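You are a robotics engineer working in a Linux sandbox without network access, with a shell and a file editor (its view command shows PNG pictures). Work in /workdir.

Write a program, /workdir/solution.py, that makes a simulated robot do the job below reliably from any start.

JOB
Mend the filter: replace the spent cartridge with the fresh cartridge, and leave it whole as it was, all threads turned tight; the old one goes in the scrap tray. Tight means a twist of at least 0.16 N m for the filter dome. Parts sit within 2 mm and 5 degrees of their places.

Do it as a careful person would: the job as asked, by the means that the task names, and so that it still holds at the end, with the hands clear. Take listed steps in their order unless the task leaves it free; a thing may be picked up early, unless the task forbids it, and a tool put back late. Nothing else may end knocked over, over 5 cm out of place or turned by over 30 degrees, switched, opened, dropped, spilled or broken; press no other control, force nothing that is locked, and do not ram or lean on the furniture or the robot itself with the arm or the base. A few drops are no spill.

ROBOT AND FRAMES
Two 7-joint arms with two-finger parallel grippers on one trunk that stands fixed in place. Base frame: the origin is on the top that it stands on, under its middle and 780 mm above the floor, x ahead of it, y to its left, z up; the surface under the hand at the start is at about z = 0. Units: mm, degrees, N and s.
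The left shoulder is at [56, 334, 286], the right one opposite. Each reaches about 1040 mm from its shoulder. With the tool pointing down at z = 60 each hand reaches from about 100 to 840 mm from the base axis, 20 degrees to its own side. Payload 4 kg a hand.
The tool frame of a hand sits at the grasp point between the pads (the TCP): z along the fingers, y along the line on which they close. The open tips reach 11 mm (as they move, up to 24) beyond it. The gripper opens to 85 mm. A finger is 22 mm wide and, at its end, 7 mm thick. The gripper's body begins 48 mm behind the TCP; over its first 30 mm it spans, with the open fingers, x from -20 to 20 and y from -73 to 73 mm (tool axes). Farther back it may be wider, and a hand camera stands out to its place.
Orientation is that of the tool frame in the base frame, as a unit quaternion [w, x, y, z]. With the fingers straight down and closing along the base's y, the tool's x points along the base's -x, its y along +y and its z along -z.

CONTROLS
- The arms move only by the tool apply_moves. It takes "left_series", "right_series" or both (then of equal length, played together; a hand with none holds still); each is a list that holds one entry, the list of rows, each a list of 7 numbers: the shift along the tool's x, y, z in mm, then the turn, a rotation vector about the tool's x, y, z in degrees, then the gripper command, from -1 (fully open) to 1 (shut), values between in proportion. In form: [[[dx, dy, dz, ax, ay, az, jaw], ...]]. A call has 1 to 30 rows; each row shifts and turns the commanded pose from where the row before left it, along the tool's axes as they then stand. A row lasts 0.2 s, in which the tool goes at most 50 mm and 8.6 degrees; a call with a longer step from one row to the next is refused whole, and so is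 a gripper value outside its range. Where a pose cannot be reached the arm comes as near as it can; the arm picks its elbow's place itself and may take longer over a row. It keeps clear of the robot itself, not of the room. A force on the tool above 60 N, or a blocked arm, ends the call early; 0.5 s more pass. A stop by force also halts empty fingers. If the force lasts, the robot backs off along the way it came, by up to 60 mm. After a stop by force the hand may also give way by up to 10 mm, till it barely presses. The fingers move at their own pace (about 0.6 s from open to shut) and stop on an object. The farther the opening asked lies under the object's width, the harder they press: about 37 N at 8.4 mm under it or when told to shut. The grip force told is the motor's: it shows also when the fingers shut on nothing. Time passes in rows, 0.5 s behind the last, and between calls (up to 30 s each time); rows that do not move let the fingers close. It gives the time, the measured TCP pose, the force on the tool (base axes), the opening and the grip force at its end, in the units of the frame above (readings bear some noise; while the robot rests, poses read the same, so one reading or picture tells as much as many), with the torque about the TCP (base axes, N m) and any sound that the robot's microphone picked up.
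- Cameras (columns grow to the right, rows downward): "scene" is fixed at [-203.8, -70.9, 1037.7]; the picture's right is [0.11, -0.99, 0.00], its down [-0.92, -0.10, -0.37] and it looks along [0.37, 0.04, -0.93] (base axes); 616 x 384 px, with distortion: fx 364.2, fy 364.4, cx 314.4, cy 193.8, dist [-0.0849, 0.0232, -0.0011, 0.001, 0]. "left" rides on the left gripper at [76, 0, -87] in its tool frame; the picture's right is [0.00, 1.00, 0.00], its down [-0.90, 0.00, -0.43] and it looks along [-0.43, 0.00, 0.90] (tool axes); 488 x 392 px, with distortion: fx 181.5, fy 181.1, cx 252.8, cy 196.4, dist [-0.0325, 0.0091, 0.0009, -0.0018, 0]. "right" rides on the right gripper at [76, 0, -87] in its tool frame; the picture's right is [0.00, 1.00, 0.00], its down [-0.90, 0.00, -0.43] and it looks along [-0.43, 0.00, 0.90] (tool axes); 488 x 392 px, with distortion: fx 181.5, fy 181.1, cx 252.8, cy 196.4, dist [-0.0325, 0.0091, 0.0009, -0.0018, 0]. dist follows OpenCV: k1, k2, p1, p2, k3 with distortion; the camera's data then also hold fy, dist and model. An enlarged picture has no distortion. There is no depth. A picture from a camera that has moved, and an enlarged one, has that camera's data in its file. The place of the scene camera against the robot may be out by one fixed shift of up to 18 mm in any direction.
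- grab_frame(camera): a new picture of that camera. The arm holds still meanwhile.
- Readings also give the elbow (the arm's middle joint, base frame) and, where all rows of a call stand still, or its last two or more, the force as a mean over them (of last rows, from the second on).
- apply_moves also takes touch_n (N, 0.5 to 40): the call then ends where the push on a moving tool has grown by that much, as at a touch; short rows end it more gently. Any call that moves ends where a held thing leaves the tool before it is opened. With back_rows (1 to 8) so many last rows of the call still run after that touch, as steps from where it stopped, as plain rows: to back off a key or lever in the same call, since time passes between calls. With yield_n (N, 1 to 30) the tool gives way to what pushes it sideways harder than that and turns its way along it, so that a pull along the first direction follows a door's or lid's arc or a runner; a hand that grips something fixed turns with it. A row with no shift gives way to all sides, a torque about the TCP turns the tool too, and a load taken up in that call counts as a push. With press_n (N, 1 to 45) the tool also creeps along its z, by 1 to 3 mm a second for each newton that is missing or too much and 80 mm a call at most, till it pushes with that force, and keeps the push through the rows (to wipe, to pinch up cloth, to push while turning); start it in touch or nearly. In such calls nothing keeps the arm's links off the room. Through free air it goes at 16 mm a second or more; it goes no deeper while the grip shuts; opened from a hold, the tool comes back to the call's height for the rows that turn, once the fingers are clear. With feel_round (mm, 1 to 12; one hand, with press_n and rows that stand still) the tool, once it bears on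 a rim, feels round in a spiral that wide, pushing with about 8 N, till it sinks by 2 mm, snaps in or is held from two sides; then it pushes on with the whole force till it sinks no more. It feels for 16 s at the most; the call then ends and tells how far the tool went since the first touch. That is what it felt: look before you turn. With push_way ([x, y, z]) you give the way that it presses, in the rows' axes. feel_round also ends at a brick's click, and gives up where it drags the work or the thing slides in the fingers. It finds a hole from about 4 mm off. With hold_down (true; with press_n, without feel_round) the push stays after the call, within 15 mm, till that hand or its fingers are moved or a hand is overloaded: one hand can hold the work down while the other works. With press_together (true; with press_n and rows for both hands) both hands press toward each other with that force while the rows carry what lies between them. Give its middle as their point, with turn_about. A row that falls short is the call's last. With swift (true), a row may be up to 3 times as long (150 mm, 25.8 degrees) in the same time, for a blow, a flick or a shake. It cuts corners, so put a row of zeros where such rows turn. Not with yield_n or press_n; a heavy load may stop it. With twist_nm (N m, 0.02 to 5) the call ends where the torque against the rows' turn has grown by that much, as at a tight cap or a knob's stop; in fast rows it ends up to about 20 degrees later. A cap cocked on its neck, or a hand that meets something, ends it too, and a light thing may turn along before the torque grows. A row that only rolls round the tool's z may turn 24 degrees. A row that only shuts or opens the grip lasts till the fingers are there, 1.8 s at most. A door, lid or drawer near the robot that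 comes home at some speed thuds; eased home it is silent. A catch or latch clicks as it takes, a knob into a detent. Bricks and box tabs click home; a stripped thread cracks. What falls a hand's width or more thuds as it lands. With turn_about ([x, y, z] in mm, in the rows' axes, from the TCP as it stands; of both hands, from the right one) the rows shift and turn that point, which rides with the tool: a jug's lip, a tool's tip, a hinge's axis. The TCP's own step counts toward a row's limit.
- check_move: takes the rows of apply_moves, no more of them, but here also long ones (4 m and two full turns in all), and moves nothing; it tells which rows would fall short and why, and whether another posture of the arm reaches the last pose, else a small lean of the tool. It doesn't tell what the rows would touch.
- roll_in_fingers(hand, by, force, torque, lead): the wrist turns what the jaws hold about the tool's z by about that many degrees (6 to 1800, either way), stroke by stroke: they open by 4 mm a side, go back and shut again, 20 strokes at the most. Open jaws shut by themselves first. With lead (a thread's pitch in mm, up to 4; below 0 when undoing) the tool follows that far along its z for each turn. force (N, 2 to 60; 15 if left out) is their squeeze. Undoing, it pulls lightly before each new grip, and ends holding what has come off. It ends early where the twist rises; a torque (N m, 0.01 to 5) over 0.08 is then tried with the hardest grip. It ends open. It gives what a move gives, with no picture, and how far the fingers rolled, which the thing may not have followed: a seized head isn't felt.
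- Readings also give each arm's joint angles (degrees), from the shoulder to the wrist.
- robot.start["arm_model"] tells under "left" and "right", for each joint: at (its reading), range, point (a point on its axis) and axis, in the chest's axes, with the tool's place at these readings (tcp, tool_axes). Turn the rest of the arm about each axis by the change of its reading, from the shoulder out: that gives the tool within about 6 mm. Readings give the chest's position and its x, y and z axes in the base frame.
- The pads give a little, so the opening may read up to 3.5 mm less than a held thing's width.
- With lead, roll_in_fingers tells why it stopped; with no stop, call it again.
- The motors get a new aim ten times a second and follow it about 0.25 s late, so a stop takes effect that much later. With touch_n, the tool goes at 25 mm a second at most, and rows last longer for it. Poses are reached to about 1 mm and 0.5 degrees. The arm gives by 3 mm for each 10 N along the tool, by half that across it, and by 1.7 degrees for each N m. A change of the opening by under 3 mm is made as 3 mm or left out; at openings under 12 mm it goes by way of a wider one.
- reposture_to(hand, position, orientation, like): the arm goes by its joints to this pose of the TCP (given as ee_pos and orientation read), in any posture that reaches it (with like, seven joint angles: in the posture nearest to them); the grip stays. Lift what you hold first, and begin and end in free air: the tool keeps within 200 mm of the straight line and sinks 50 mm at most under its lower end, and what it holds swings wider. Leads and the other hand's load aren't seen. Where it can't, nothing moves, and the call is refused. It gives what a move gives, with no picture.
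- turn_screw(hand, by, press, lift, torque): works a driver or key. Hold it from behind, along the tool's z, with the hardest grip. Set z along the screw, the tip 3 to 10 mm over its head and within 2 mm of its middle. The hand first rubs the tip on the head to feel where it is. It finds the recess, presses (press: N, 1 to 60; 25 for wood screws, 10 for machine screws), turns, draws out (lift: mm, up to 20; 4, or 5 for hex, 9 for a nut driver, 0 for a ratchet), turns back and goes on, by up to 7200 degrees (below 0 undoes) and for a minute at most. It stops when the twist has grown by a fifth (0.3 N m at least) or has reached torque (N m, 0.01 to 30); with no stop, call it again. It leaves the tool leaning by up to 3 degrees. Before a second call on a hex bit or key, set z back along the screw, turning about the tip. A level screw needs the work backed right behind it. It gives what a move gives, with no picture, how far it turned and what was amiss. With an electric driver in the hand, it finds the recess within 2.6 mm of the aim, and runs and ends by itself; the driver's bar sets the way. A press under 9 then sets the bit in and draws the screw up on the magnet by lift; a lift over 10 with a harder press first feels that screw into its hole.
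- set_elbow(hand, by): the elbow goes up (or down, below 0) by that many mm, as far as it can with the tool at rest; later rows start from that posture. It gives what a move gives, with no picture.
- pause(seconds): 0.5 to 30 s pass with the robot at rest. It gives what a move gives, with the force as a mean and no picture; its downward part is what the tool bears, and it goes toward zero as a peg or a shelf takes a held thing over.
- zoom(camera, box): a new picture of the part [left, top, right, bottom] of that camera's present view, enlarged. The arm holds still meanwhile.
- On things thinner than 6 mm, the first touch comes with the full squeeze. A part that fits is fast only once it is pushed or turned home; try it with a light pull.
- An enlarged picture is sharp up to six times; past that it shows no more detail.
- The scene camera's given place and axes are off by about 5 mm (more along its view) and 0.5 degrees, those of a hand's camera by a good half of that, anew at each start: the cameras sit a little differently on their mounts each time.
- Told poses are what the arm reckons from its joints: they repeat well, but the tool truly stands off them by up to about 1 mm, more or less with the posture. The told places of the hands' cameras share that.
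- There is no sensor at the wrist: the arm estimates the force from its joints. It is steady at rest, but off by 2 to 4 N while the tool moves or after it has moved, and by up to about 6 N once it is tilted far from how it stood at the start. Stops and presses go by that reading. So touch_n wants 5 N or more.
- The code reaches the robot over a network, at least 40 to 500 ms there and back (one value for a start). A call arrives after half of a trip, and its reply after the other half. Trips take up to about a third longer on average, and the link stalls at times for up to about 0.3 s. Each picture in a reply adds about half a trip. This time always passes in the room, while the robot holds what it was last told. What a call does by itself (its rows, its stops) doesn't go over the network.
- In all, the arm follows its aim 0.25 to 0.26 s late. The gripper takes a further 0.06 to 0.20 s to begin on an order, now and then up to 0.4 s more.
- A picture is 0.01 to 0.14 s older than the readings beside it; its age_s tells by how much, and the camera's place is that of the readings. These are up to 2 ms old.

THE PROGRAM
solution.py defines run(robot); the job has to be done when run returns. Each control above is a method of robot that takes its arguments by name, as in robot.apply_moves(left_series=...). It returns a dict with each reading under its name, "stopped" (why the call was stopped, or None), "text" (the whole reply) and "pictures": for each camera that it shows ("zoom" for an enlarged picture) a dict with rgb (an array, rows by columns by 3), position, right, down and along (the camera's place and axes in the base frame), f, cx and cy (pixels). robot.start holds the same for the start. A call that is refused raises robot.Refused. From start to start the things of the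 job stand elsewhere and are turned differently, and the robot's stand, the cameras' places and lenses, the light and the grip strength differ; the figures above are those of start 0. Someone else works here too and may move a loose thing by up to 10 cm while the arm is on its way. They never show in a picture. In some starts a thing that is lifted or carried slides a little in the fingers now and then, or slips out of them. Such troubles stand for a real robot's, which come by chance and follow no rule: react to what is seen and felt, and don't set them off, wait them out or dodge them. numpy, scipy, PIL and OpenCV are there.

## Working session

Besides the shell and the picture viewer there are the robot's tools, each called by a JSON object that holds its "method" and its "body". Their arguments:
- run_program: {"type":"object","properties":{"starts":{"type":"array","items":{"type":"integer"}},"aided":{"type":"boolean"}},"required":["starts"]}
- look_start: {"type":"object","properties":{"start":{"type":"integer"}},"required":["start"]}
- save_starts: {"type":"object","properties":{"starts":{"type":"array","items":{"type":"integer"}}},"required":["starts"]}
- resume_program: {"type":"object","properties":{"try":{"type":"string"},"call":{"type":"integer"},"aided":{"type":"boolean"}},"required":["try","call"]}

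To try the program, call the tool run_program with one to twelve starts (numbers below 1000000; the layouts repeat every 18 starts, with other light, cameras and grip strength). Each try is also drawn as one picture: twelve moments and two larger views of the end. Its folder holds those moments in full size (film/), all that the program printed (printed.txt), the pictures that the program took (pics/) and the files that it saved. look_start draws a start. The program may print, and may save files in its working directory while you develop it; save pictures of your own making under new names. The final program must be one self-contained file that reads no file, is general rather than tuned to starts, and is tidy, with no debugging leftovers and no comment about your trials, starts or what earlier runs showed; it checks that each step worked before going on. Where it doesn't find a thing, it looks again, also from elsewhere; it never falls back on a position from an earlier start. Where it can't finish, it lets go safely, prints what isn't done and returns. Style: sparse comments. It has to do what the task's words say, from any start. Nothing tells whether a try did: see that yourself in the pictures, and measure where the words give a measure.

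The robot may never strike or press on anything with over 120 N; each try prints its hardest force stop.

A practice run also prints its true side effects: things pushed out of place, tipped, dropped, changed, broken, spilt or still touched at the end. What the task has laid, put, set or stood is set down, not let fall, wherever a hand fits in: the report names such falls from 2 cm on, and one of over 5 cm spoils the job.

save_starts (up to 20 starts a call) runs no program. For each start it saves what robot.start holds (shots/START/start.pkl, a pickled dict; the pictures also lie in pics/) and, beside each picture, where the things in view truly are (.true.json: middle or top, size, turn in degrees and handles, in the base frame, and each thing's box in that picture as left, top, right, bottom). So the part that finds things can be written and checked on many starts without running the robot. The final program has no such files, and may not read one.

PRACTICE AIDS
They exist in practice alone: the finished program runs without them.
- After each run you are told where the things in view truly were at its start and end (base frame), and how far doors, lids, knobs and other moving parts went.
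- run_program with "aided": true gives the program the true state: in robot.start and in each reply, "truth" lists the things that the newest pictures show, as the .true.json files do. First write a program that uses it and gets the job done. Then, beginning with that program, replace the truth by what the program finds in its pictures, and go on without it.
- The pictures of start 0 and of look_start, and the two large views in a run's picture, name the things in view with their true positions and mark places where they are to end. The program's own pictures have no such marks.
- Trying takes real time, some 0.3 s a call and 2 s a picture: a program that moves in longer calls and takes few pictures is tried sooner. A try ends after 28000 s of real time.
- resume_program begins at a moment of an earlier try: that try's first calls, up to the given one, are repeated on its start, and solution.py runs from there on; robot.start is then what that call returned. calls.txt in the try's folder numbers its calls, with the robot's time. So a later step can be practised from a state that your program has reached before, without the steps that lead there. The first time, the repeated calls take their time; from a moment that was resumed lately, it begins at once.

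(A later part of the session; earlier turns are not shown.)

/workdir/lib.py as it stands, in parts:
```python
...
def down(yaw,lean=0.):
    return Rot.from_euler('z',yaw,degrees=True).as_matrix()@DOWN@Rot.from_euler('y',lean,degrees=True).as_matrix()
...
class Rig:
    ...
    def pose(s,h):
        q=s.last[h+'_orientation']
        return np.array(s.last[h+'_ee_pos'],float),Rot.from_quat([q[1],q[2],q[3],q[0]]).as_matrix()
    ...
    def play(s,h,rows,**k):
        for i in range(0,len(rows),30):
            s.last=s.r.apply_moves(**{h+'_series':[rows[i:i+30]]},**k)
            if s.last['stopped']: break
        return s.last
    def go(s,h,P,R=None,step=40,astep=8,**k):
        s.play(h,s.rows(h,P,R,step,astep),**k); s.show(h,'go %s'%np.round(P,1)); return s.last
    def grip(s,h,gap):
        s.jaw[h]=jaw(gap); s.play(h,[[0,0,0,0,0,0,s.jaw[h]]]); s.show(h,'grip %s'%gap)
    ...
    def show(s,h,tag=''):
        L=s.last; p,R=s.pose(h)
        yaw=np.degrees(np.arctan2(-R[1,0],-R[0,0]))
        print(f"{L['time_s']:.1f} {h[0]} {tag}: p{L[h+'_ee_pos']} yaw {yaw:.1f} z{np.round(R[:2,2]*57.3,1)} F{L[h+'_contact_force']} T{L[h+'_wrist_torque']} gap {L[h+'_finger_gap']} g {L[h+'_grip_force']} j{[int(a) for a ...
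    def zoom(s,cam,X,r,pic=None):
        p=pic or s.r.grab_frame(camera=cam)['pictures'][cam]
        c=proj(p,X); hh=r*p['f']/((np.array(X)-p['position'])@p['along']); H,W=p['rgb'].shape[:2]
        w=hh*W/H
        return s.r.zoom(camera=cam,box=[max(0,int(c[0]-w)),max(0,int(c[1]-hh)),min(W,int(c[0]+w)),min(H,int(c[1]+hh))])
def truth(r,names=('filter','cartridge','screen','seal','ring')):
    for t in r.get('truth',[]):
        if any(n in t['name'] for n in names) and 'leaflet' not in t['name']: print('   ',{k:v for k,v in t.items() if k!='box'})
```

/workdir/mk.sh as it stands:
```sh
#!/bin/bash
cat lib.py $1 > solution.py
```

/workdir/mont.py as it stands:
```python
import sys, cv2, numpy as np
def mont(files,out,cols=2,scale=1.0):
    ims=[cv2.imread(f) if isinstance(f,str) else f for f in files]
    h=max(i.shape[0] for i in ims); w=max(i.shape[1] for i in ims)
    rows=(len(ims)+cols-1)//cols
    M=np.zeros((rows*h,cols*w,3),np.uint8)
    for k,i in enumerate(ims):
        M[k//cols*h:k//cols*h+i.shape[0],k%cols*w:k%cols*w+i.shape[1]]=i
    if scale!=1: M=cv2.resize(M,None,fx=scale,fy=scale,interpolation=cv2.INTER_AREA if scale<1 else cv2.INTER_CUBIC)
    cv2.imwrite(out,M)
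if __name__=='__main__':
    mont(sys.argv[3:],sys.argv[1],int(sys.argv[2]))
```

View /workdir/pics/m1.png

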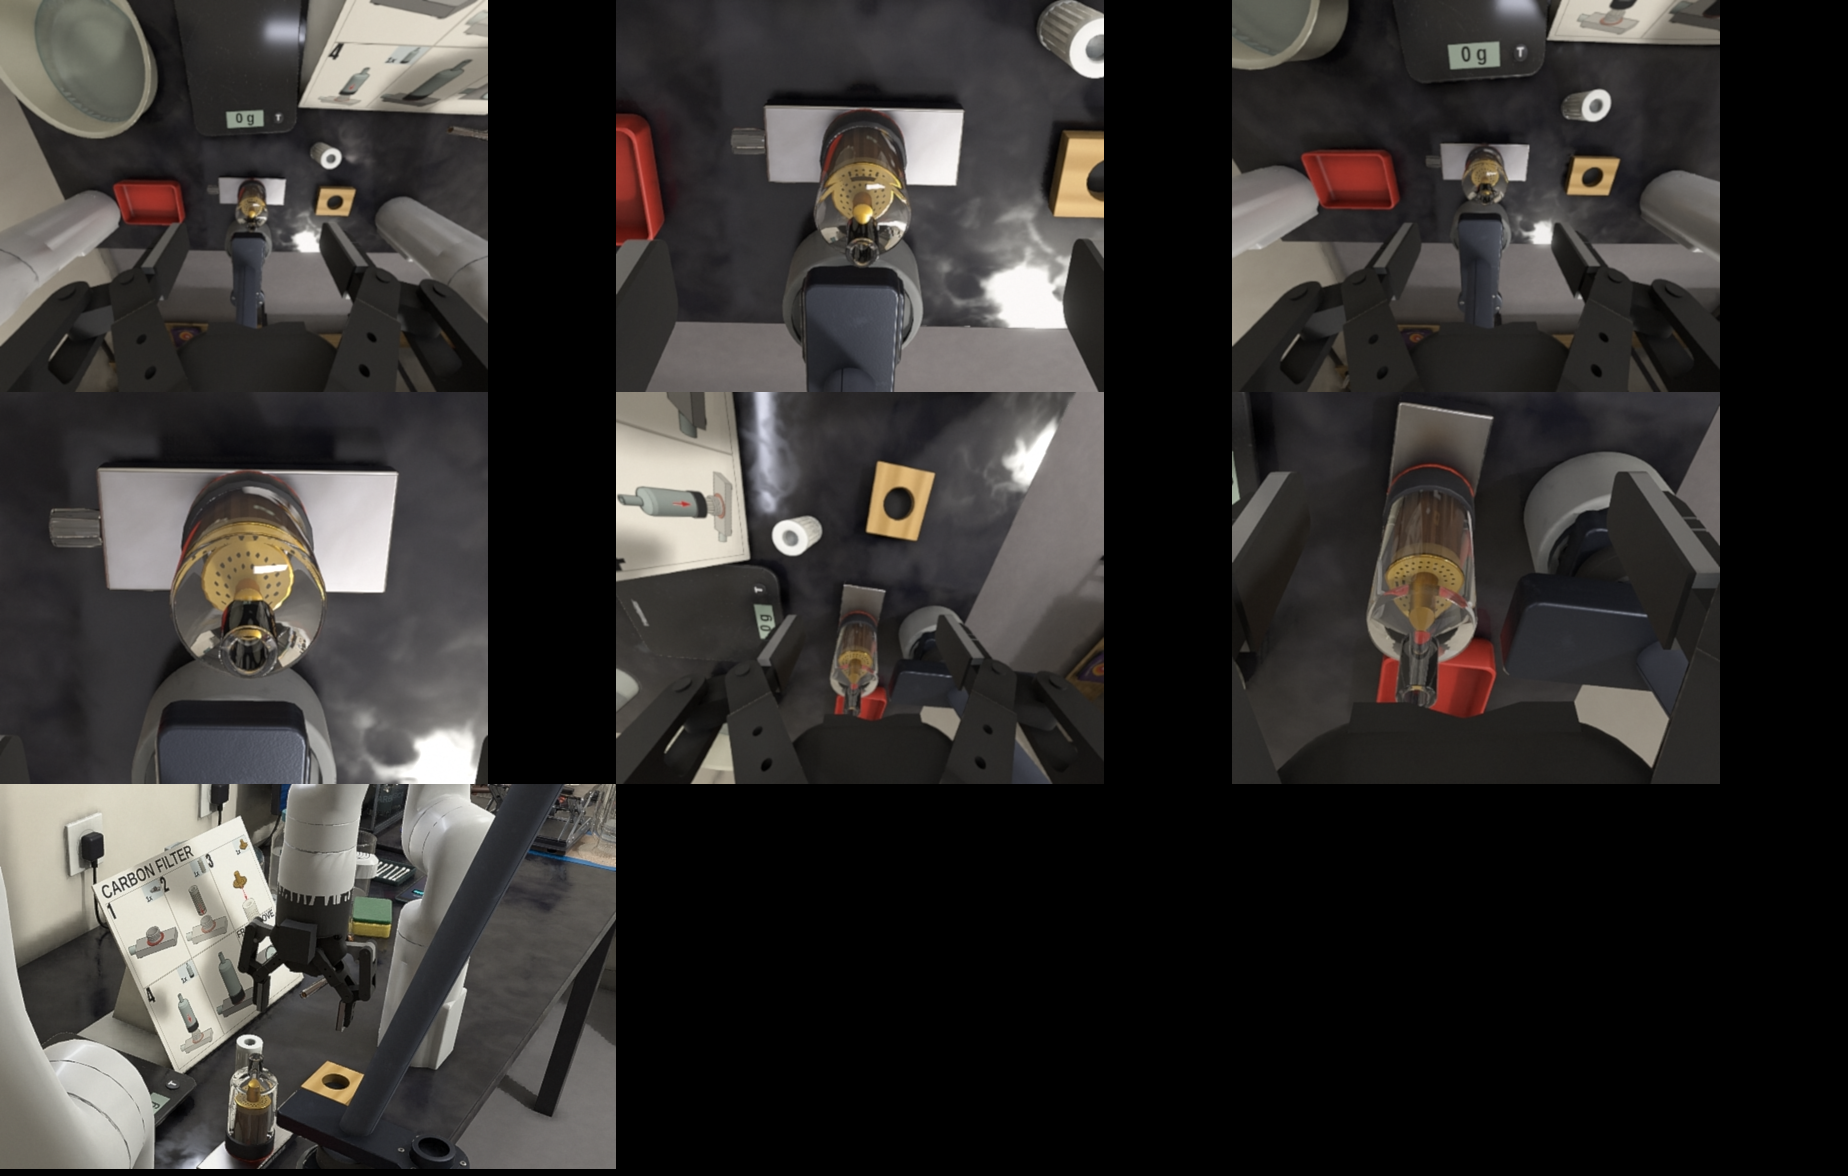

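```bash
cd /workdir; cat > geo.py <<'E'
import json, numpy as np, cv2
def load(f):
    p={k:(np.array(v) if isinstance(v,list) else v) for k,v in json.load(open(f.replace('.png','.json'))).items()}
    p['rgb']=cv2.imread(f)[:,:,::-1].copy(); return p
def proj(p,X):
    d=np.array(X,float)-p['position']; z=d@p['along']; x=d@p['right']/z; y=d@p['down']/z
    if 'dist' in p:
        k1,k2,p1,p2,k3=p['dist']; r2=x*x+y*y; s=1+k1*r2+k2*r2*r2+k3*r2**3
        x,y=x*s+2*p1*x*y+p2*(r2+2*x*x),y*s+p1*(r2+2*y*y)+2*p2*x*y
    return np.stack([p['cx']+p['f']*x,p['cy']+p.get('fy',p['f'])*y],-1)
def ray(p,u):
    d=p['along']+(u[0]-p['cx'])/p['f']*p['right']+(u[1]-p['cy'])/p['f']*p['down']; return d/np.linalg.norm(d)
def onz(p,u,z):
    d=ray(p,u); return p['position']+d*(z-p['position'][2])/d[2]
def tri(obs):
    A=np.zeros((3,3));b=np.zeros(3)
    for p,u in obs:
        d=ray(p,u);M=np.eye(3)-np.outer(d,d);A+=M;b+=M@p['position']
    return np.linalg.solve(A,b)
def circ(c,r,n=90):
    a=np.linspace(0,2*np.pi,n); return np.array(c)+r*np.stack([np.cos(a),np.sin(a),0*a],1)
def draw(p,curves,s=2):
    im=cv2.resize(p['rgb'][:,:,::-1],None,fx=s,fy=s,interpolation=cv2.INTER_CUBIC)
    for c in curves:
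        u=(proj(p,c)+.5)*s-.5
        cv2.polylines(im,[np.round(u*16).astype(np.int32)],False,(0,255,0),1,cv2.LINE_AA,4)
    return im
E
python3 - <<'E'
from geo import *
from mont import mont
a=load('runs/003_start13/pics/008_zoom.png'); b=load('runs/003_start14/pics/009_zoom.png'); b0=load('runs/003_start14/pics/008_zoom.png')
print('plate L',tri([(a,(243,241)),(b,(186,225))]), 'R',tri([(a,(341,250)),(b,(240,178))]))
print('dome top',tri([(a,(310,150)),(b,(142,110))]))
c=load('runs/004_start14/pics/005_zoom.png'); d=load('runs/004_start14/pics/021_zoom.png'); e=load('runs/004_start14/pics/027_zoom.png')
for u in [(99,77),(397,80),(384,200),(108,197)]: print(onz(d,u,20))
print('plate',tri([(d,(250,332)),(e,(275,240))]))
C=np.array([117,-5,0.])
cur=[circ(C+[0,0,z],r) for z,r in[(20,27.5),(38,27.5),(108,25),(138,8),(82,19)]]
mont([draw(x,cur) for x in (d,e,b0,a)],'pics/m1.png',2,0.8)
E
```

```text
Traceback (most recent call last):
  File "<stdin>", line 3, in <module>
  File "/workdir/geo.py", line 3, in load
    p={k:(np.array(v) if isinstance(v,list) else v) for k,v in json.load(open(f.replace('.png','.json'))).items()}
                                                                         ~~~~^^^^^^^^^^^^^^^^^^^^^^^^^^^
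FileNotFoundError: [Errno 2] No such file or directory: 'runs/003_start14/pics/009_zoom.json'
```

View /workdir/pics/m1.png

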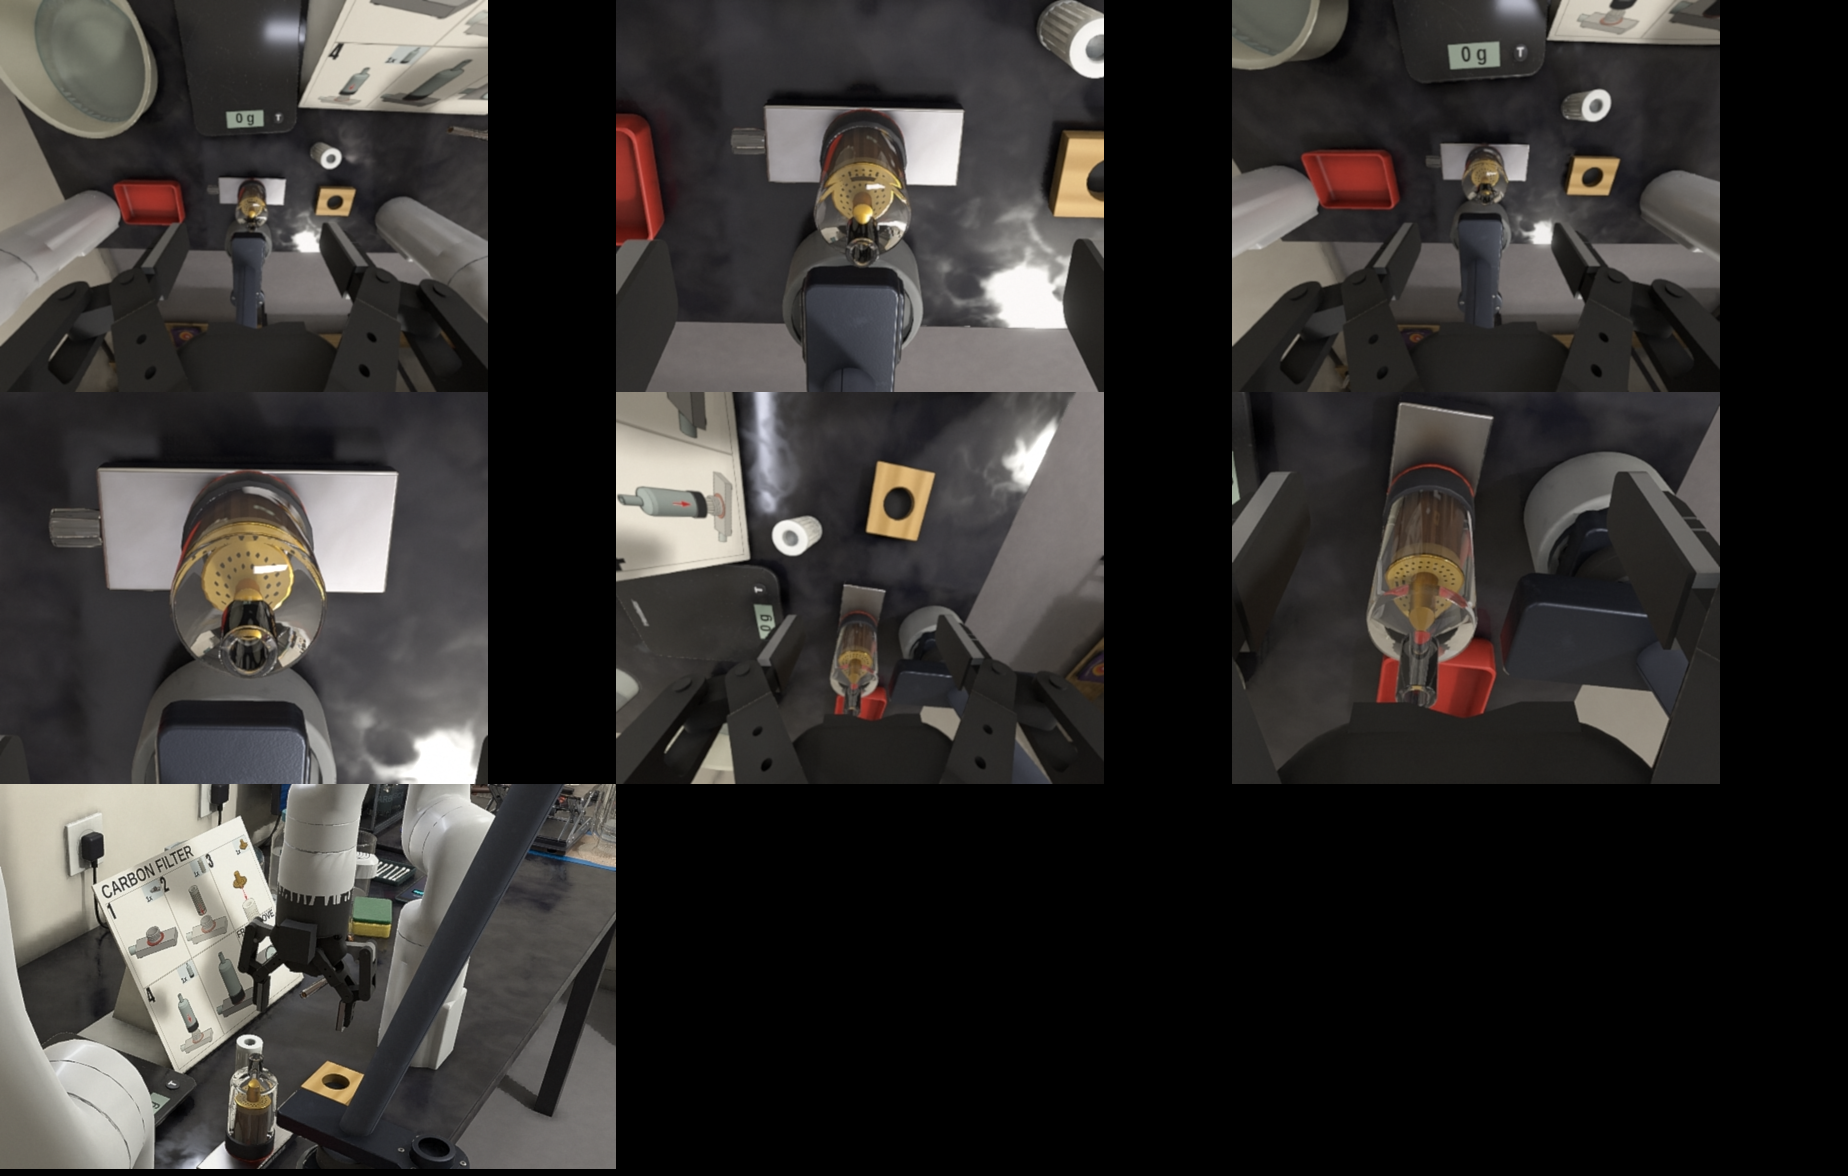

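```bash
cd /workdir; ls runs/003_start14/pics/*zoom.png | tr '\n' ' '; python3 - <<'E'
from geo import *
from mont import mont
import glob
fs=sorted(glob.glob('runs/003_start14/pics/*zoom.png'))
L=[load(f) for f in fs]; print([ (f[-12:],p['f']) for f,p in zip(fs,L)])
a=load('runs/003_start13/pics/008_zoom.png'); b=[p for p in L if abs(p['f']-1803.8)<1][0]; b0=[p for p in L if abs(p['f']-1558.5)<1][0]
print('plate L',tri([(a,(243,241)),(b,(186,225))]), 'R',tri([(a,(341,250)),(b,(240,178))]))
print('dome top',tri([(a,(310,150)),(b,(142,110))]))
c=load('runs/004_start14/pics/005_zoom.png'); d=load('runs/004_start14/pics/021_zoom.png'); e=load('runs/004_start14/pics/027_zoom.png')
for u in [(99,77),(397,80),(384,200),(108,197)]: print(onz(d,u,20))
print('plate',tri([(d,(305,345)),(e,(290,205))]))
C=np.array([117,-5,0.])
cur=[circ(C+[0,0,z],r) for z,r in[(20,27.5),(38,27.5),(108,25),(138,8),(82,19)]]
mont([draw(x,cur) for x in (d,e)],'pics/m1.png',2,0.8)
E
```

```text
runs/003_start14/pics/001_zoom.png runs/003_start14/pics/002_zoom.png runs/003_start14/pics/003_zoom.png runs/003_start14/pics/004_zoom.png runs/003_start14/pics/005_zoom.png runs/003_start14/pics/006_zoom.png runs/003_start14/pics/007_zoom.png runs/003_start14/pics/008_zoom.png runs/003_start14/pics/010_zoom.png runs/003_start14/pics/011_zoom.png [('001_zoom.png', 1140.8), ('002_zoom.png', 2569.6), ('003_zoom.png', 2691.1), ('004_zoom.png', 2824.6), ('005_zoom.png', 2663.6), ('006_zoom.png', 2747.9), ('007_zoom.png', 2948.1), ('008_zoom.png', 1558.5), ('010_zoom.png', 1803.8), ('011_zoom.png', 769.7)]
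plate L [ 72.46737682  22.93324573 120.93227606] R [ 73.77148296 -29.5622895  116.81476133]
dome top [118.0077861   -8.63608574 149.49505643]
[148.57920406  58.07279031  20.        ]
[149.54668104 -69.39764266  20.        ]
[ 94.88892579 -70.06536459  20.        ]
[94.12009403 58.66752516 20.        ]
plate [ 73.0760291  -27.46613947 105.52426407]
```

```bash
cd /workdir; cat > e2.py <<'E'
def run(robot):
    g=Rig(robot); h='right'
    g.go(h,[330,-100,330],down(-90))
    g.go(h,[190,-5,260],down(-179))
    g.go(h,[117,-5,170],down(-220))
    g.grip(h,66)
    g.go(h,[117,-5,98],down(-220),step=15)
    g.grip(h,0)
    z=g.zoom(h,[117,-5,40],70); truth(z,['dome','base'])
    for k in range(5):
        g.play(h,[[0,0,0,0,0,-2,1]]*2+[[0,0,0,0,0,0,1]]*2); g.show(h,'turn')
    z=g.zoom(h,[117,-5,40],70); truth(z,['dome','base'])
E
./mk.sh e2.py
```

```text
(no output)
```

{"method": "run_program", "body": {"starts": [14], "aided": true}}

```text
start 14: the program ran to its end; ended at 27 s after 15 calls; force stops 0; side effects: filter dome is still touched; picture: runs/005_start14/film.png
truly, at the start (base frame, mm): fresh cartridge middle [197.0, -129.0, 31.0], turned -110.0 degrees; filter dome middle [117.0, -5.0, 79.0], turned -90.0 degrees; filter scrap top [87.0, 200.0, 4.0], turned -90.0 degrees; measuring jug middle [560.0, 220.0, 73.0], turned 78.0 degrees; filter leaflet middle [357.0, -245.0, 115.0], turned -90.0 degrees; rinsing bowl middle [320.0, 220.0, 40.0], turned -90.0 degrees; cleaner plug middle [648.0, -350.0, 150.0], turned -90.0 degrees; funnel middle [555.0, 10.0, 63.0], turned -65.0 degrees; kitchen scale middle [335.0, 15.0, 9.0], turned -86.0 degrees; kitchen scale tare button middle [253.0, -46.0, 19.0], slid to -0.0 (shut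 0.0, open 2.0); cleaner lid middle [498.0, -500.0, 124.0], turned to -0.0 degrees (shut 0.0, open 95.0); cleaner cord middle [616.0, -377.0, 36.0]
truly, at the end (base frame, mm): fresh cartridge middle [197.0, -129.0, 31.0], turned -110.0 degrees; filter dome middle [117.0, -5.0, 79.0], turned -70.0 degrees; filter scrap top [87.0, 200.0, 4.0], turned -90.0 degrees; filter base middle [115.0, 5.0, 19.0], turned -80.0 degrees; kitchen scale tare button middle [253.0, -46.0, 19.0], slid to -0.0 (shut 0.0, open 2.0); cartridge stand middle [97.0, -175.0, 9.0], turned -90.0 degrees; scrap tray middle [87.0, 200.0, 14.0], turned -90.0 degrees; kitchen scale middle [335.0, 15.0, 9.0], turned -86.0 degrees; measuring jug middle [560.0, 220.0, 73.0], turned 78.0 degrees; rinsing bowl middle [320.0, 220.0, 40.0], turned -90.0 degrees; filter leaflet middle [357.0, -245.0, 115.0], turned -90.0 degrees; funnel middle [555.0, 10.0, 63.0], turned -65.0 degrees; tarry glass downstem middle [238.0, -404.0, 8.0], turned -97.0 degrees
truly, parts that move: kitchen scale tare button slides from 0 (shut) to 2 (open) mm: -0 at the start, -0 to -0 on the way, -0 at the end; cleaner lid turns from 0 (shut) to 95 (open) degrees: -0 at the start, -0 to -0 on the way, -0 at the end
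3.2 r go [ 330 -100  330]: p[329.9, -99.5, 330.1] yaw -89.8 z[-0.1 -0.2] F[0.9, -0.1, -0.8] T[0.05, 0.04, -0.01] gap 85.2 g 0.1 j[16, 8, -27, 94, 4, 78, 45]  
6.6 r go [190  -5 260]: p[189.7, -5.0, 260.7] yaw -179.5 z[ 0.1 -0.1] F[0.6, 0.0, -0.2] T[0.03, -0.06, 0.0] gap 85.2 g 0.1 j[44, 10, -27, 105, 5, 65, -73]  
8.8 r go [117  -5 170]: p[116.9, -4.4, 170.3] yaw 140.3 z[-0.1  0.4] F[-0.1, 0.3, 0.0] T[0.1, -0.21, -0.03] gap 85.2 g 0.0 j[60, 15, -22, 118, 8, 46, -128]  
10.4 r grip 66: p[116.9, -4.6, 170.3] yaw 140.4 z[-0.3  0.5] F[0.5, 0.3, 0.1] T[0.09, -0.14, -0.03] gap 66.0 g 0.0 j[60, 15, -23, 118, 7, 46, -127]  
12.4 r go [117  -5  98]: p[117.9, -4.9, 97.3] yaw 139.9 z[ 0.2 -0.1] F[-0.3, -0.3, 0.7] T[0.06, -0.12, -0.01] gap 66.0 g 0.1 j[65, 24, -18, 124, 14, 33, -134]  
14.6 r grip 0: p[117.4, -5.3, 97.8] yaw 139.9 z[ 0.2 -0.1] F[-0.4, 0.1, -0.3] T[-0.03, -0.18, -0.04] gap 49.2 g 26.5 j[65, 24, -18, 124, 14, 33, -134]  
    {'name': 'filter dome', 'centre': [117.0, -5.0, 79.0], 'size': [55.0, 55.0, 118.0], 'yaw': -90.0, 'tilt': 0, 'foot_top_z': [20.0, 138.0]}
    {'name': 'filter base', 'centre': [117.0, 6.0, 19.0], 'size': [152.0, 56.0, 38.0], 'yaw': -90.0, 'tilt': 0, 'foot_top_z': [0.0, 38.0]}
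17.9 r turn: p[117.4, -5.3, 97.8] yaw 143.7 z[ 0.2 -0.1] F[0.3, 1.3, 0.0] T[-0.12, -0.16, -0.21] gap 49.2 g 26.6 j[65, 24, -19, 124, 14, 33, -131]  
19.8 r turn: p[118.0, -5.3, 97.8] yaw 147.5 z[0.1 0.1] F[1.9, -0.9, -1.2] T[0.2, 0.04, -0.28] gap 49.2 g 26.7 j[64, 24, -20, 124, 15, 33, -128]  
21.6 r turn: p[117.6, -5.2, 98.3] yaw 151.4 z[0.1 0.1] F[-1.6, -1.1, -0.1] T[0.26, -0.24, -0.2] gap 49.2 g 26.4 j[63, 24, -21, 124, 16, 33, -125]  
23.3 r turn: p[118.1, -5.4, 98.1] yaw 155.5 z[0.1 0.1] F[-0.5, -0.3, -1.0] T[0.04, -0.21, -0.17] gap 49.2 g 26.4 j[62, 24, -22, 124, 17, 33, -121]  
25.1 r turn: p[117.9, -5.4, 98.1] yaw 159.5 z[0.1 0.1] F[1.1, 1.4, -0.6] T[-0.22, 0.09, -0.27] gap 49.2 g 27.0 j[61, 25, -23, 124, 17, 33, -118]  
    {'name': 'filter dome', 'centre': [117.0, -5.0, 79.0], 'size': [55.0, 55.0, 118.0], 'yaw': -70.0, 'tilt': 0, 'foot_top_z': [20.0, 138.0]}
    {'name': 'filter base', 'centre': [115.0, 5.0, 19.0], 'size': [152.0, 56.0, 38.0], 'yaw': -80.0, 'tilt': 0, 'foot_top_z': [0.0, 38.0]}
```

```bash
cd /workdir; cat > e3.py <<'E'
def run(robot):
    g=Rig(robot); h='right'
    g.go(h,[330,-100,330],down(-90))
    g.go(h,[190,-5,260],down(-179))
    g.go(h,[117,-5,170],down(-220))
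    g.grip(h,66)
    g.go(h,[117,-5,98],down(-220),step=15)
    g.grip(h,0)
    g.play(h,[[0,0,0,0,0,0,1]]*5,press_n=12); g.show(h,'press')
    for k in range(8):
        g.play(h,[[0,0,0,0,0,-2,1]]*2+[[0,0,0,0,0,0,1]]*2,press_n=12); g.show(h,'turn')
    truth(robot.grab_frame(camera=h),['dome','base'])
    g.play(h,[[0,0,0,0,0,-10,1]]*9+[[0,0,0,0,0,0,1]]*2,press_n=5); g.show(h,'turn')
    truth(robot.grab_frame(camera=h),['dome','base'])
    for k in range(4):
        g.last=robot.roll_in_fingers(hand=h,by=-360,force=20,lead=-3); g.show(h,'roll')
        print([l for l in g.last['text'].split('\n') if not l.startswith(('left','right_','chest','time'))])
        truth(robot.grab_frame(camera=h),['dome','base'])
        if g.last['right_grip_force']>5: break
E
./mk.sh e3.py
```

```text
(no output)
```

{"method": "run_program", "body": {"starts": [14], "aided": true}}

```text
start 14: the program ran to its end; ended at 101 s after 22 calls; force stops 0; side effects: filter dome is still touched; picture: runs/006_start14/film.png
truly, at the start (base frame, mm): fresh cartridge middle [197.0, -129.0, 31.0], turned -110.0 degrees; filter dome middle [117.0, -5.0, 79.0], turned -90.0 degrees; filter scrap top [87.0, 200.0, 4.0], turned -90.0 degrees; measuring jug middle [560.0, 220.0, 73.0], turned 78.0 degrees; filter leaflet middle [357.0, -245.0, 115.0], turned -90.0 degrees; rinsing bowl middle [320.0, 220.0, 40.0], turned -90.0 degrees; cleaner plug middle [648.0, -350.0, 150.0], turned -90.0 degrees; funnel middle [555.0, 10.0, 63.0], turned -65.0 degrees; kitchen scale middle [335.0, 15.0, 9.0], turned -86.0 degrees; kitchen scale tare button middle [253.0, -46.0, 19.0], slid to -0.0 (shut 0.0, open 2.0); cleaner lid middle [498.0, -500.0, 124.0], turned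 to -0.0 degrees (shut 0.0, open 95.0); cleaner cord middle [616.0, -377.0, 36.0]
truly, at the end (base frame, mm): fresh cartridge middle [197.0, -129.0, 31.0], turned -110.0 degrees; filter dome middle [117.0, -5.0, 90.0], turned 33.0 degrees; filter scrap top [87.0, 200.0, 4.0], turned -90.0 degrees; filter base middle [117.0, 6.0, 19.0], turned -90.0 degrees; kitchen scale tare button middle [253.0, -46.0, 19.0], slid to -0.0 (shut 0.0, open 2.0); cartridge stand middle [97.0, -175.0, 9.0], turned -90.0 degrees; scrap tray middle [87.0, 200.0, 14.0], turned -90.0 degrees; kitchen scale middle [335.0, 15.0, 9.0], turned -86.0 degrees; measuring jug middle [560.0, 220.0, 73.0], turned 78.0 degrees; rinsing bowl middle [320.0, 220.0, 40.0], turned -90.0 degrees; filter leaflet middle [357.0, -245.0, 115.0], turned -90.0 degrees; funnel middle [555.0, 10.0, 63.0], turned -65.0 degrees; tarry glass downstem middle [238.0, -404.0, 8.0], turned -97.0 degrees
truly, parts that move: kitchen scale tare button slides from 0 (shut) to 2 (open) mm: -0 at the start, -0 to -0 on the way, -0 at the end; cleaner lid turns from 0 (shut) to 95 (open) degrees: -0 at the start, -0 to -0 on the way, -0 at the end
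 -125]  
23.9 r turn: p[116.7, -4.5, 98.3] yaw 155.5 z[-0.1 -0.1] F[0.5, -1.7, 13.6] T[-0.3, 0.06, -0.16] gap 49.2 g 27.0 j[62, 24, -22, 124, 16, 33, -121]  
25.7 r turn: p[116.7, -4.5, 98.3] yaw 159.7 z[-0.1 -0.1] F[0.2, -2.9, 11.4] T[-0.05, -0.04, -0.09] gap 49.2 g 26.4 j[61, 25, -23, 124, 17, 33, -118]  
27.5 r turn: p[116.6, -4.5, 98.4] yaw 163.6 z[-0.1  0. ] F[0.0, -2.4, 10.8] T[-0.19, -0.1, -0.03] gap 49.2 g 26.2 j[60, 25, -24, 124, 18, 33, -115]  
29.3 r turn: p[116.6, -4.4, 98.4] yaw 167.8 z[-0.1 -0.1] F[1.0, -2.3, 10.6] T[-0.14, 0.1, -0.04] gap 49.2 g 27.1 j[60, 25, -25, 124, 19, 34, -112]  
31.1 r turn: p[116.6, -4.4, 98.5] yaw 172.0 z[-0.  -0.1] F[0.4, -1.7, 12.8] T[-0.27, -0.02, -0.06] gap 49.2 g 26.9 j[59, 25, -26, 124, 20, 34, -108]  
    {'name': 'filter dome', 'centre': [117.0, -5.0, 79.0], 'size': [55.0, 55.0, 118.0], 'yaw': -58.0, 'tilt': 0, 'foot_top_z': [20.0, 138.0]}
    {'name': 'filter base', 'centre': [117.0, 6.0, 19.0], 'size': [152.0, 56.0, 38.0], 'yaw': -90.0, 'tilt': 0, 'foot_top_z': [0.0, 38.0]}
35.6 r turn: p[116.4, -4.3, 99.3] yaw -98.0 z[0.  0.2] F[1.3, -1.4, 4.9] T[0.07, 0.12, -0.15] gap 49.2 g 27.2 j[43, 32, -50, 123, 39, 40, -38]  
    {'name': 'filter dome', 'centre': [117.0, -5.0, 80.0], 'size': [55.0, 55.0, 118.0], 'yaw': 32.0, 'tilt': 0, 'foot_top_z': [21.0, 139.0]}
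    {'name': 'filter base', 'centre': [117.0, 6.0, 19.0], 'size': [152.0, 56.0, 38.0], 'yaw': -90.0, 'tilt': 0, 'foot_top_z': [0.0, 38.0]}
64.2 r roll: p[116.3, -4.5, 102.6] yaw 81.7 z[-0.1  0.3] F[1.6, 0.6, -0.2] T[0.12, 0.15, 0.03] gap 73.6 g 0.1 j[30, 54, -82, 123, 62, 65, 116]  
['fingers rolled: -360.0', 'strokes: 3']
    {'name': 'filter dome', 'centre': [117.0, -5.0, 83.0], 'size': [55.0, 55.0, 118.0], 'yaw': 32.0, 'tilt': 0, 'foot_top_z': [24.0, 142.0]}
    {'name': 'filter base', 'centre': [117.0, 6.0, 19.0], 'size': [152.0, 56.0, 38.0], 'yaw': -90.0, 'tilt': 0, 'foot_top_z': [0.0, 38.0]}
100.3 r roll: p[116.4, -3.6, 109.9] yaw 82.1 z[-0.7 -0.2] F[1.2, 0.2, -0.4] T[0.01, 0.1, -0.03] gap 48.8 g 27.0 j[30, 49, -78, 122, 56, 60, 122] it has come off its thread and is still held 
['fingers rolled: -360.0', 'strokes: 3', 'stopped: it has come off its thread and is still held']
    {'name': 'filter dome', 'centre': [117.0, -5.0, 90.0], 'size': [55.0, 55.0, 118.0], 'yaw': 33.0, 'tilt': 0, 'foot_top_z': [31.0, 149.0]}
    {'name': 'filter base', 'centre': [117.0, 6.0, 19.0], 'size': [152.0, 56.0, 38.0], 'yaw': -90.0, 'tilt': 0, 'foot_top_z': [0.0, 38.0]}
```

```bash
cd /workdir; cat $(ls -d runs/* | tail -1)/printed.txt | cut -c1-330 | head -24
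```

```text
3.2 r go [ 330 -100  330]: p[329.9, -99.5, 330.1] yaw -89.8 z[-0.1 -0.2] F[0.9, -0.1, -0.8] T[0.05, 0.04, -0.01] gap 85.2 g 0.1 j[16, 8, -27, 94, 4, 78, 45]  
6.6 r go [190  -5 260]: p[189.8, -4.4, 260.2] yaw -179.3 z[0.2 0.1] F[0.8, 0.1, -0.1] T[0.03, -0.03, 0.01] gap 85.2 g 0.1 j[44, 10, -27, 105, 5, 65, -73]  
8.8 r go [117  -5 170]: p[117.2, -5.3, 171.3] yaw 139.9 z[-0.  -0.1] F[0.5, 0.3, 0.4] T[0.07, -0.13, -0.02] gap 85.2 g 0.0 j[60, 15, -22, 118, 7, 47, -128]  
10.4 r grip 66: p[117.2, -5.4, 171.2] yaw 140.1 z[-0.1  0. ] F[0.6, 0.6, 0.1] T[0.04, -0.13, -0.02] gap 66.0 g 0.0 j[60, 15, -22, 118, 7, 47, -128]  
12.4 r go [117  -5  98]: p[116.3, -5.2, 97.6] yaw 140.1 z[-0.3 -0. ] F[-0.1, -0.2, 0.2] T[0.04, -0.1, -0.02] gap 66.0 g 0.0 j[65, 24, -18, 124, 13, 33, -133]  
14.7 r grip 0: p[116.7, -4.6, 98.2] yaw 140.1 z[-0.1  0. ] F[0.1, 0.4, -0.5] T[-0.04, -0.16, -0.03] gap 49.2 g 26.4 j[65, 24, -18, 124, 13, 33, -133]  
16.6 r press: p[116.7, -4.6, 98.2] yaw 140.1 z[-0.1  0. ] F[-0.4, -2.6, 12.5] T[-0.14, -0.11, -0.05] gap 49.2 g 26.9 j[65, 24, -18, 124, 13, 33, -133]  
18.4 r turn: p[116.7, -4.6, 98.2] yaw 143.5 z[-0.1 -0.1] F[0.8, -2.6, 12.9] T[-0.11, 0.04, -0.36] gap 49.2 g 26.8 j[64, 24, -19, 124, 14, 33, -131]  
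20.3 r turn: p[116.7, -4.6, 98.2] yaw 147.6 z[-0.1 -0.1] F[-0.3, -3.1, 10.3] T[0.15, 0.03, -0.38] gap 49.2 g 27.2 j[63, 24, -20, 124, 15, 33, -127]  
22.1 r turn: p[116.7, -4.5, 98.3] yaw 151.4 z[-0.1  0. ] F[0.7, -1.3, 12.2] T[-0.19, -0.07, -0.31] gap 49.2 g 26.9 j[63, 24, -21, 124, 16, 33, -125]  
23.9 r turn: p[116.7, -4.5, 98.3] yaw 155.5 z[-0.1 -0.1] F[0.5, -1.7, 13.6] T[-0.3, 0.06, -0.16] gap 49.2 g 27.0 j[62, 24, -22, 124, 16, 33, -121]  
25.7 r turn: p[116.7, -4.5, 98.3] yaw 159.7 z[-0.1 -0.1] F[0.2, -2.9, 11.4] T[-0.05, -0.04, -0.09] gap 49.2 g 26.4 j[61, 25, -23, 124, 17, 33, -118]  
27.5 r turn: p[116.6, -4.5, 98.4] yaw 163.6 z[-0.1  0. ] F[0.0, -2.4, 10.8] T[-0.19, -0.1, -0.03] gap 49.2 g 26.2 j[60, 25, -24, 124, 18, 33, -115]  
29.3 r turn: p[116.6, -4.4, 98.4] yaw 167.8 z[-0.1 -0.1] F[1.0, -2.3, 10.6] T[-0.14, 0.1, -0.04] gap 49.2 g 27.1 j[60, 25, -25, 124, 19, 34, -112]  
31.1 r turn: p[116.6, -4.4, 98.5] yaw 172.0 z[-0.  -0.1] F[0.4, -1.7, 12.8] T[-0.27, -0.02, -0.06] gap 49.2 g 26.9 j[59, 25, -26, 124, 20, 34, -108]  
    {'name': 'filter dome', 'centre': [117.0, -5.0, 79.0], 'size': [55.0, 55.0, 118.0], 'yaw': -58.0, 'tilt': 0, 'foot_top_z': [20.0, 138.0]}
    {'name': 'filter base', 'centre': [117.0, 6.0, 19.0], 'size': [152.0, 56.0, 38.0], 'yaw': -90.0, 'tilt': 0, 'foot_top_z': [0.0, 38.0]}
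35.6 r turn: p[116.4, -4.3, 99.3] yaw -98.0 z[0.  0.2] F[1.3, -1.4, 4.9] T[0.07, 0.12, -0.15] gap 49.2 g 27.2 j[43, 32, -50, 123, 39, 40, -38]  
    {'name': 'filter dome', 'centre': [117.0, -5.0, 80.0], 'size': [55.0, 55.0, 118.0], 'yaw': 32.0, 'tilt': 0, 'foot_top_z': [21.0, 139.0]}
    {'name': 'filter base', 'centre': [117.0, 6.0, 19.0], 'size': [152.0, 56.0, 38.0], 'yaw': -90.0, 'tilt': 0, 'foot_top_z': [0.0, 38.0]}
64.2 r roll: p[116.3, -4.5, 102.6] yaw 81.7 z[-0.1  0.3] F[1.6, 0.6, -0.2] T[0.12, 0.15, 0.03] gap 73.6 g 0.1 j[30, 54, -82, 123, 62, 65, 116]  
['fingers rolled: -360.0', 'strokes: 3']
    {'name': 'filter dome', 'centre': [117.0, -5.0, 83.0], 'size': [55.0, 55.0, 118.0], 'yaw': 32.0, 'tilt': 0, 'foot_top_z': [24.0, 142.0]}
    {'name': 'filter base', 'centre': [117.0, 6.0, 19.0], 'size': [152.0, 56.0, 38.0], 'yaw': -90.0, 'tilt': 0, 'foot_top_z': [0.0, 38.0]}
```

```bash
cd /workdir; tail -3 runs/006_start14/calls.txt | cut -c1-200; cat > e4.py <<'E'
def run(robot):
    g=Rig(robot); h='right'
    p,R=g.pose(h)
    g.go(h,[p[0],p[1],200],R,step=12)
    z=g.zoom(h,[117,-5,90],80); truth(z,['dome','base','screen','spent'])
    g.go(h,[190,50,200],down(-20));g.go(h,[190,50,200],down(-120))
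    g.go(h,[190,50,95],down(-179))
    g.go(h,[190,50,70],down(-179),step=5,touch_n=6)
    g.grip(h,75)
    g.go(h,[190,50,180],down(-179))
    g.go(h,[130,-5,170],down(-179))
    z=g.zoom(h,[117,-5,70],50); truth(z,['dome','base','screen','spent','ring','seal'])
    g.go(h,[130,-70,150],down(-260))
    z=g.zoom(h,[117,-5,60],50);
    z=g.zoom('scene',[117,-5,60],65); print([t['name'] for t in z['truth']])
E
./mk.sh e4.py
```

```text
20 64.7 s grab_frame
21 100.3 s roll_in_fingers
22 100.8 s grab_frame
```

{"method": "resume_program", "body": {"try": "006_start14", "call": 22, "aided": true}}

```text
start 14: the program ran to its end; ended at 130 s after 17 calls; force stops 0; side effects: none; picture: runs/007_start14/film.png
truly, at the start (base frame, mm): fresh cartridge middle [197.0, -129.0, 31.0], turned -110.0 degrees; filter dome middle [117.0, -5.0, 79.0], turned -90.0 degrees; filter scrap top [87.0, 200.0, 4.0], turned -90.0 degrees; measuring jug middle [560.0, 220.0, 73.0], turned 78.0 degrees; filter leaflet middle [357.0, -245.0, 115.0], turned -90.0 degrees; rinsing bowl middle [320.0, 220.0, 40.0], turned -90.0 degrees; cleaner plug middle [648.0, -350.0, 150.0], turned -90.0 degrees; funnel middle [555.0, 10.0, 63.0], turned -65.0 degrees; kitchen scale middle [335.0, 15.0, 9.0], turned -86.0 degrees; kitchen scale tare button middle [253.0, -46.0, 19.0], slid to -0.0 (shut 0.0, open 2.0); cleaner lid middle [498.0, -500.0, 124.0], turned to -0.0 degrees (shut 0.0, open 95.0); cleaner cord middle [616.0, -377.0, 36.0]
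truly, at the end (base frame, mm): fresh cartridge middle [197.0, -129.0, 31.0], turned -110.0 degrees; brass screen middle [117.0, -5.0, 89.0], turned -90.0 degrees; filter dome middle [190.0, 50.0, 59.0], turned 132.0 degrees; spent cartridge middle [117.0, -5.0, 53.0], turned -90.0 degrees; filter scrap top [87.0, 200.0, 4.0], turned -90.0 degrees; filter base middle [117.0, 6.0, 19.0], turned -90.0 degrees; cartridge stand middle [97.0, -175.0, 9.0], turned -90.0 degrees; kitchen scale tare button middle [253.0, -46.0, 19.0], slid to -0.0 (shut 0.0, open 2.0); kitchen scale middle [335.0, 15.0, 9.0], turned -86.0 degrees; measuring jug middle [560.0, 220.0, 73.0], turned 78.0 degrees; filter leaflet middle [357.0, -245.0, 115.0], turned -90.0 degrees; scrap tray middle [87.0, 200.0, 14.0], turned -90.0 degrees; rinsing bowl middle [320.0, 220.0, 40.0], turned -90.0 degrees; tarry glass downstem middle [238.0, -404.0, 8.0], turned -97.0 degrees; funnel middle [555.0, 10.0, 63.0], turned -65.0 degrees
truly, parts that move: kitchen scale tare button slides from 0 (shut) to 2 (open) mm: -0 at the start, -0 to -0 on the way, -0 at the end; cleaner lid turns from 0 (shut) to 95 (open) degrees: -0 at the start, -0 to -0 on the way, -0 at the end
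0, 38.0], 'yaw': -90.0, 'tilt': 0, 'foot_top_z': [0.0, 38.0]}
108.8 r go [190  50 200]: p[190.0, 51.4, 199.8] yaw -20.1 z[-0.3  0.1] F[0.1, 0.0, -2.1] T[0.06, -0.13, -0.03] gap 48.8 g 26.3 j[31, 30, -57, 102, 28, 62, 60]  
112.3 r go [190  50 200]: p[190.0, 49.9, 198.9] yaw -119.6 z[ 0.4 -0.2] F[1.3, 0.0, -2.0] T[0.0, 0.16, 0.04] gap 48.8 g 26.7 j[48, 22, -30, 103, 13, 57, -24]  
114.9 r go [190  50  95]: p[190.2, 49.9, 94.5] yaw -179.2 z[ 0.  -0.1] F[0.4, 0.9, -1.2] T[-0.06, -0.16, -0.12] gap 48.8 g 26.3 j[62, 30, -11, 111, 9, 38, -78]  
117.0 r go [190  50  70]: p[189.5, 49.8, 78.6] yaw -179.2 z[ 0.  -0.1] F[1.4, -0.3, 0.6] T[-0.11, 0.0, 0.11] gap 48.8 g 26.7 j[63, 32, -10, 112, 9, 35, -79] stopped in row 5 (right hand): the force on the tool changed by as much as was asked; the commanded pose now lies on the row's line, as far along as the tool got 
118.6 r grip 75: p[189.6, 50.0, 78.6] yaw -179.2 z[ 0.  -0.1] F[1.4, 0.4, 0.3] T[-0.06, 0.02, 0.13] gap 75.6 g 0.1 j[63, 32, -10, 112, 9, 35, -79]  
120.2 r go [190  50 180]: p[190.3, 49.1, 180.4] yaw -178.7 z[-0.   0.3] F[0.5, 0.3, -0.3] T[-0.07, -0.01, -0.04] gap 75.6 g 0.0 j[60, 21, -13, 106, 5, 52, -75]  
121.8 r go [130  -5 170]: p[129.5, -5.3, 170.2] yaw -179.2 z[0.1 0.3] F[0.9, 0.3, -0.1] T[0.0, 0.14, -0.08] gap 75.6 g 0.1 j[65, 14, -14, 118, 5, 46, -82]  
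    {'name': 'brass screen', 'centre': [117.0, -5.0, 89.0], 'size': [36.0, 36.0, 24.0], 'yaw': -90.0, 'tilt': 0, 'foot_top_z': [77.0, 101.0]}
    {'name': 'filter dome', 'centre': [190.0, 50.0, 59.0], 'size': [55.0, 55.0, 118.0], 'yaw': 132.0, 'tilt': 0, 'foot_top_z': [0.0, 118.0]}
    {'name': 'spent cartridge', 'centre': [117.0, -5.0, 53.0], 'size': [32.0, 32.0, 62.0], 'yaw': -90.0, 'tilt': 0, 'foot_top_z': [22.0, 84.0]}
    {'name': 'filter base', 'centre': [117.0, 6.0, 19.0], 'size': [152.0, 56.0, 38.0], 'yaw': -90.0, 'tilt': 0, 'foot_top_z': [0.0, 38.0]}
    {'name': 'measuring jug', 'centre': [560.0, 220.0, 73.0], 'size': [173.0, 120.0, 145.0], 'yaw': 78.0, 'tilt': 0, 'foot_top_z': [0.0, 145.0], 'handles': [[577.0, 299.0, 80.0]]}
126.5 r go [130 -70 150]: p[130.4, -69.9, 150.3] yaw 99.9 z[-0.1 -0.3] F[0.4, -0.3, -0.1] T[0.0, 0.08, 0.03] gap 75.6 g 0.1 j[74, 9, 0, 130, 0, 40, -154]  
['fresh cartridge', 'brass screen', 'filter dome', 'spent cartridge', 'filter scrap', 'filter base', 'cartridge stand', 'kitchen scale tare button', 'kitchen scale', 'measuring jug', 'filter leaflet', 'scrap tray', 'rinsing bowl', 'tarry glass downstem', 'funnel']
```

```bash
cd /workdir; D=$(ls -d runs/* | tail -1); echo $D; python3 mont.py pics/m1.png 2 $D/pics/*zoom.png
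```

```text
runs/007_start14
```

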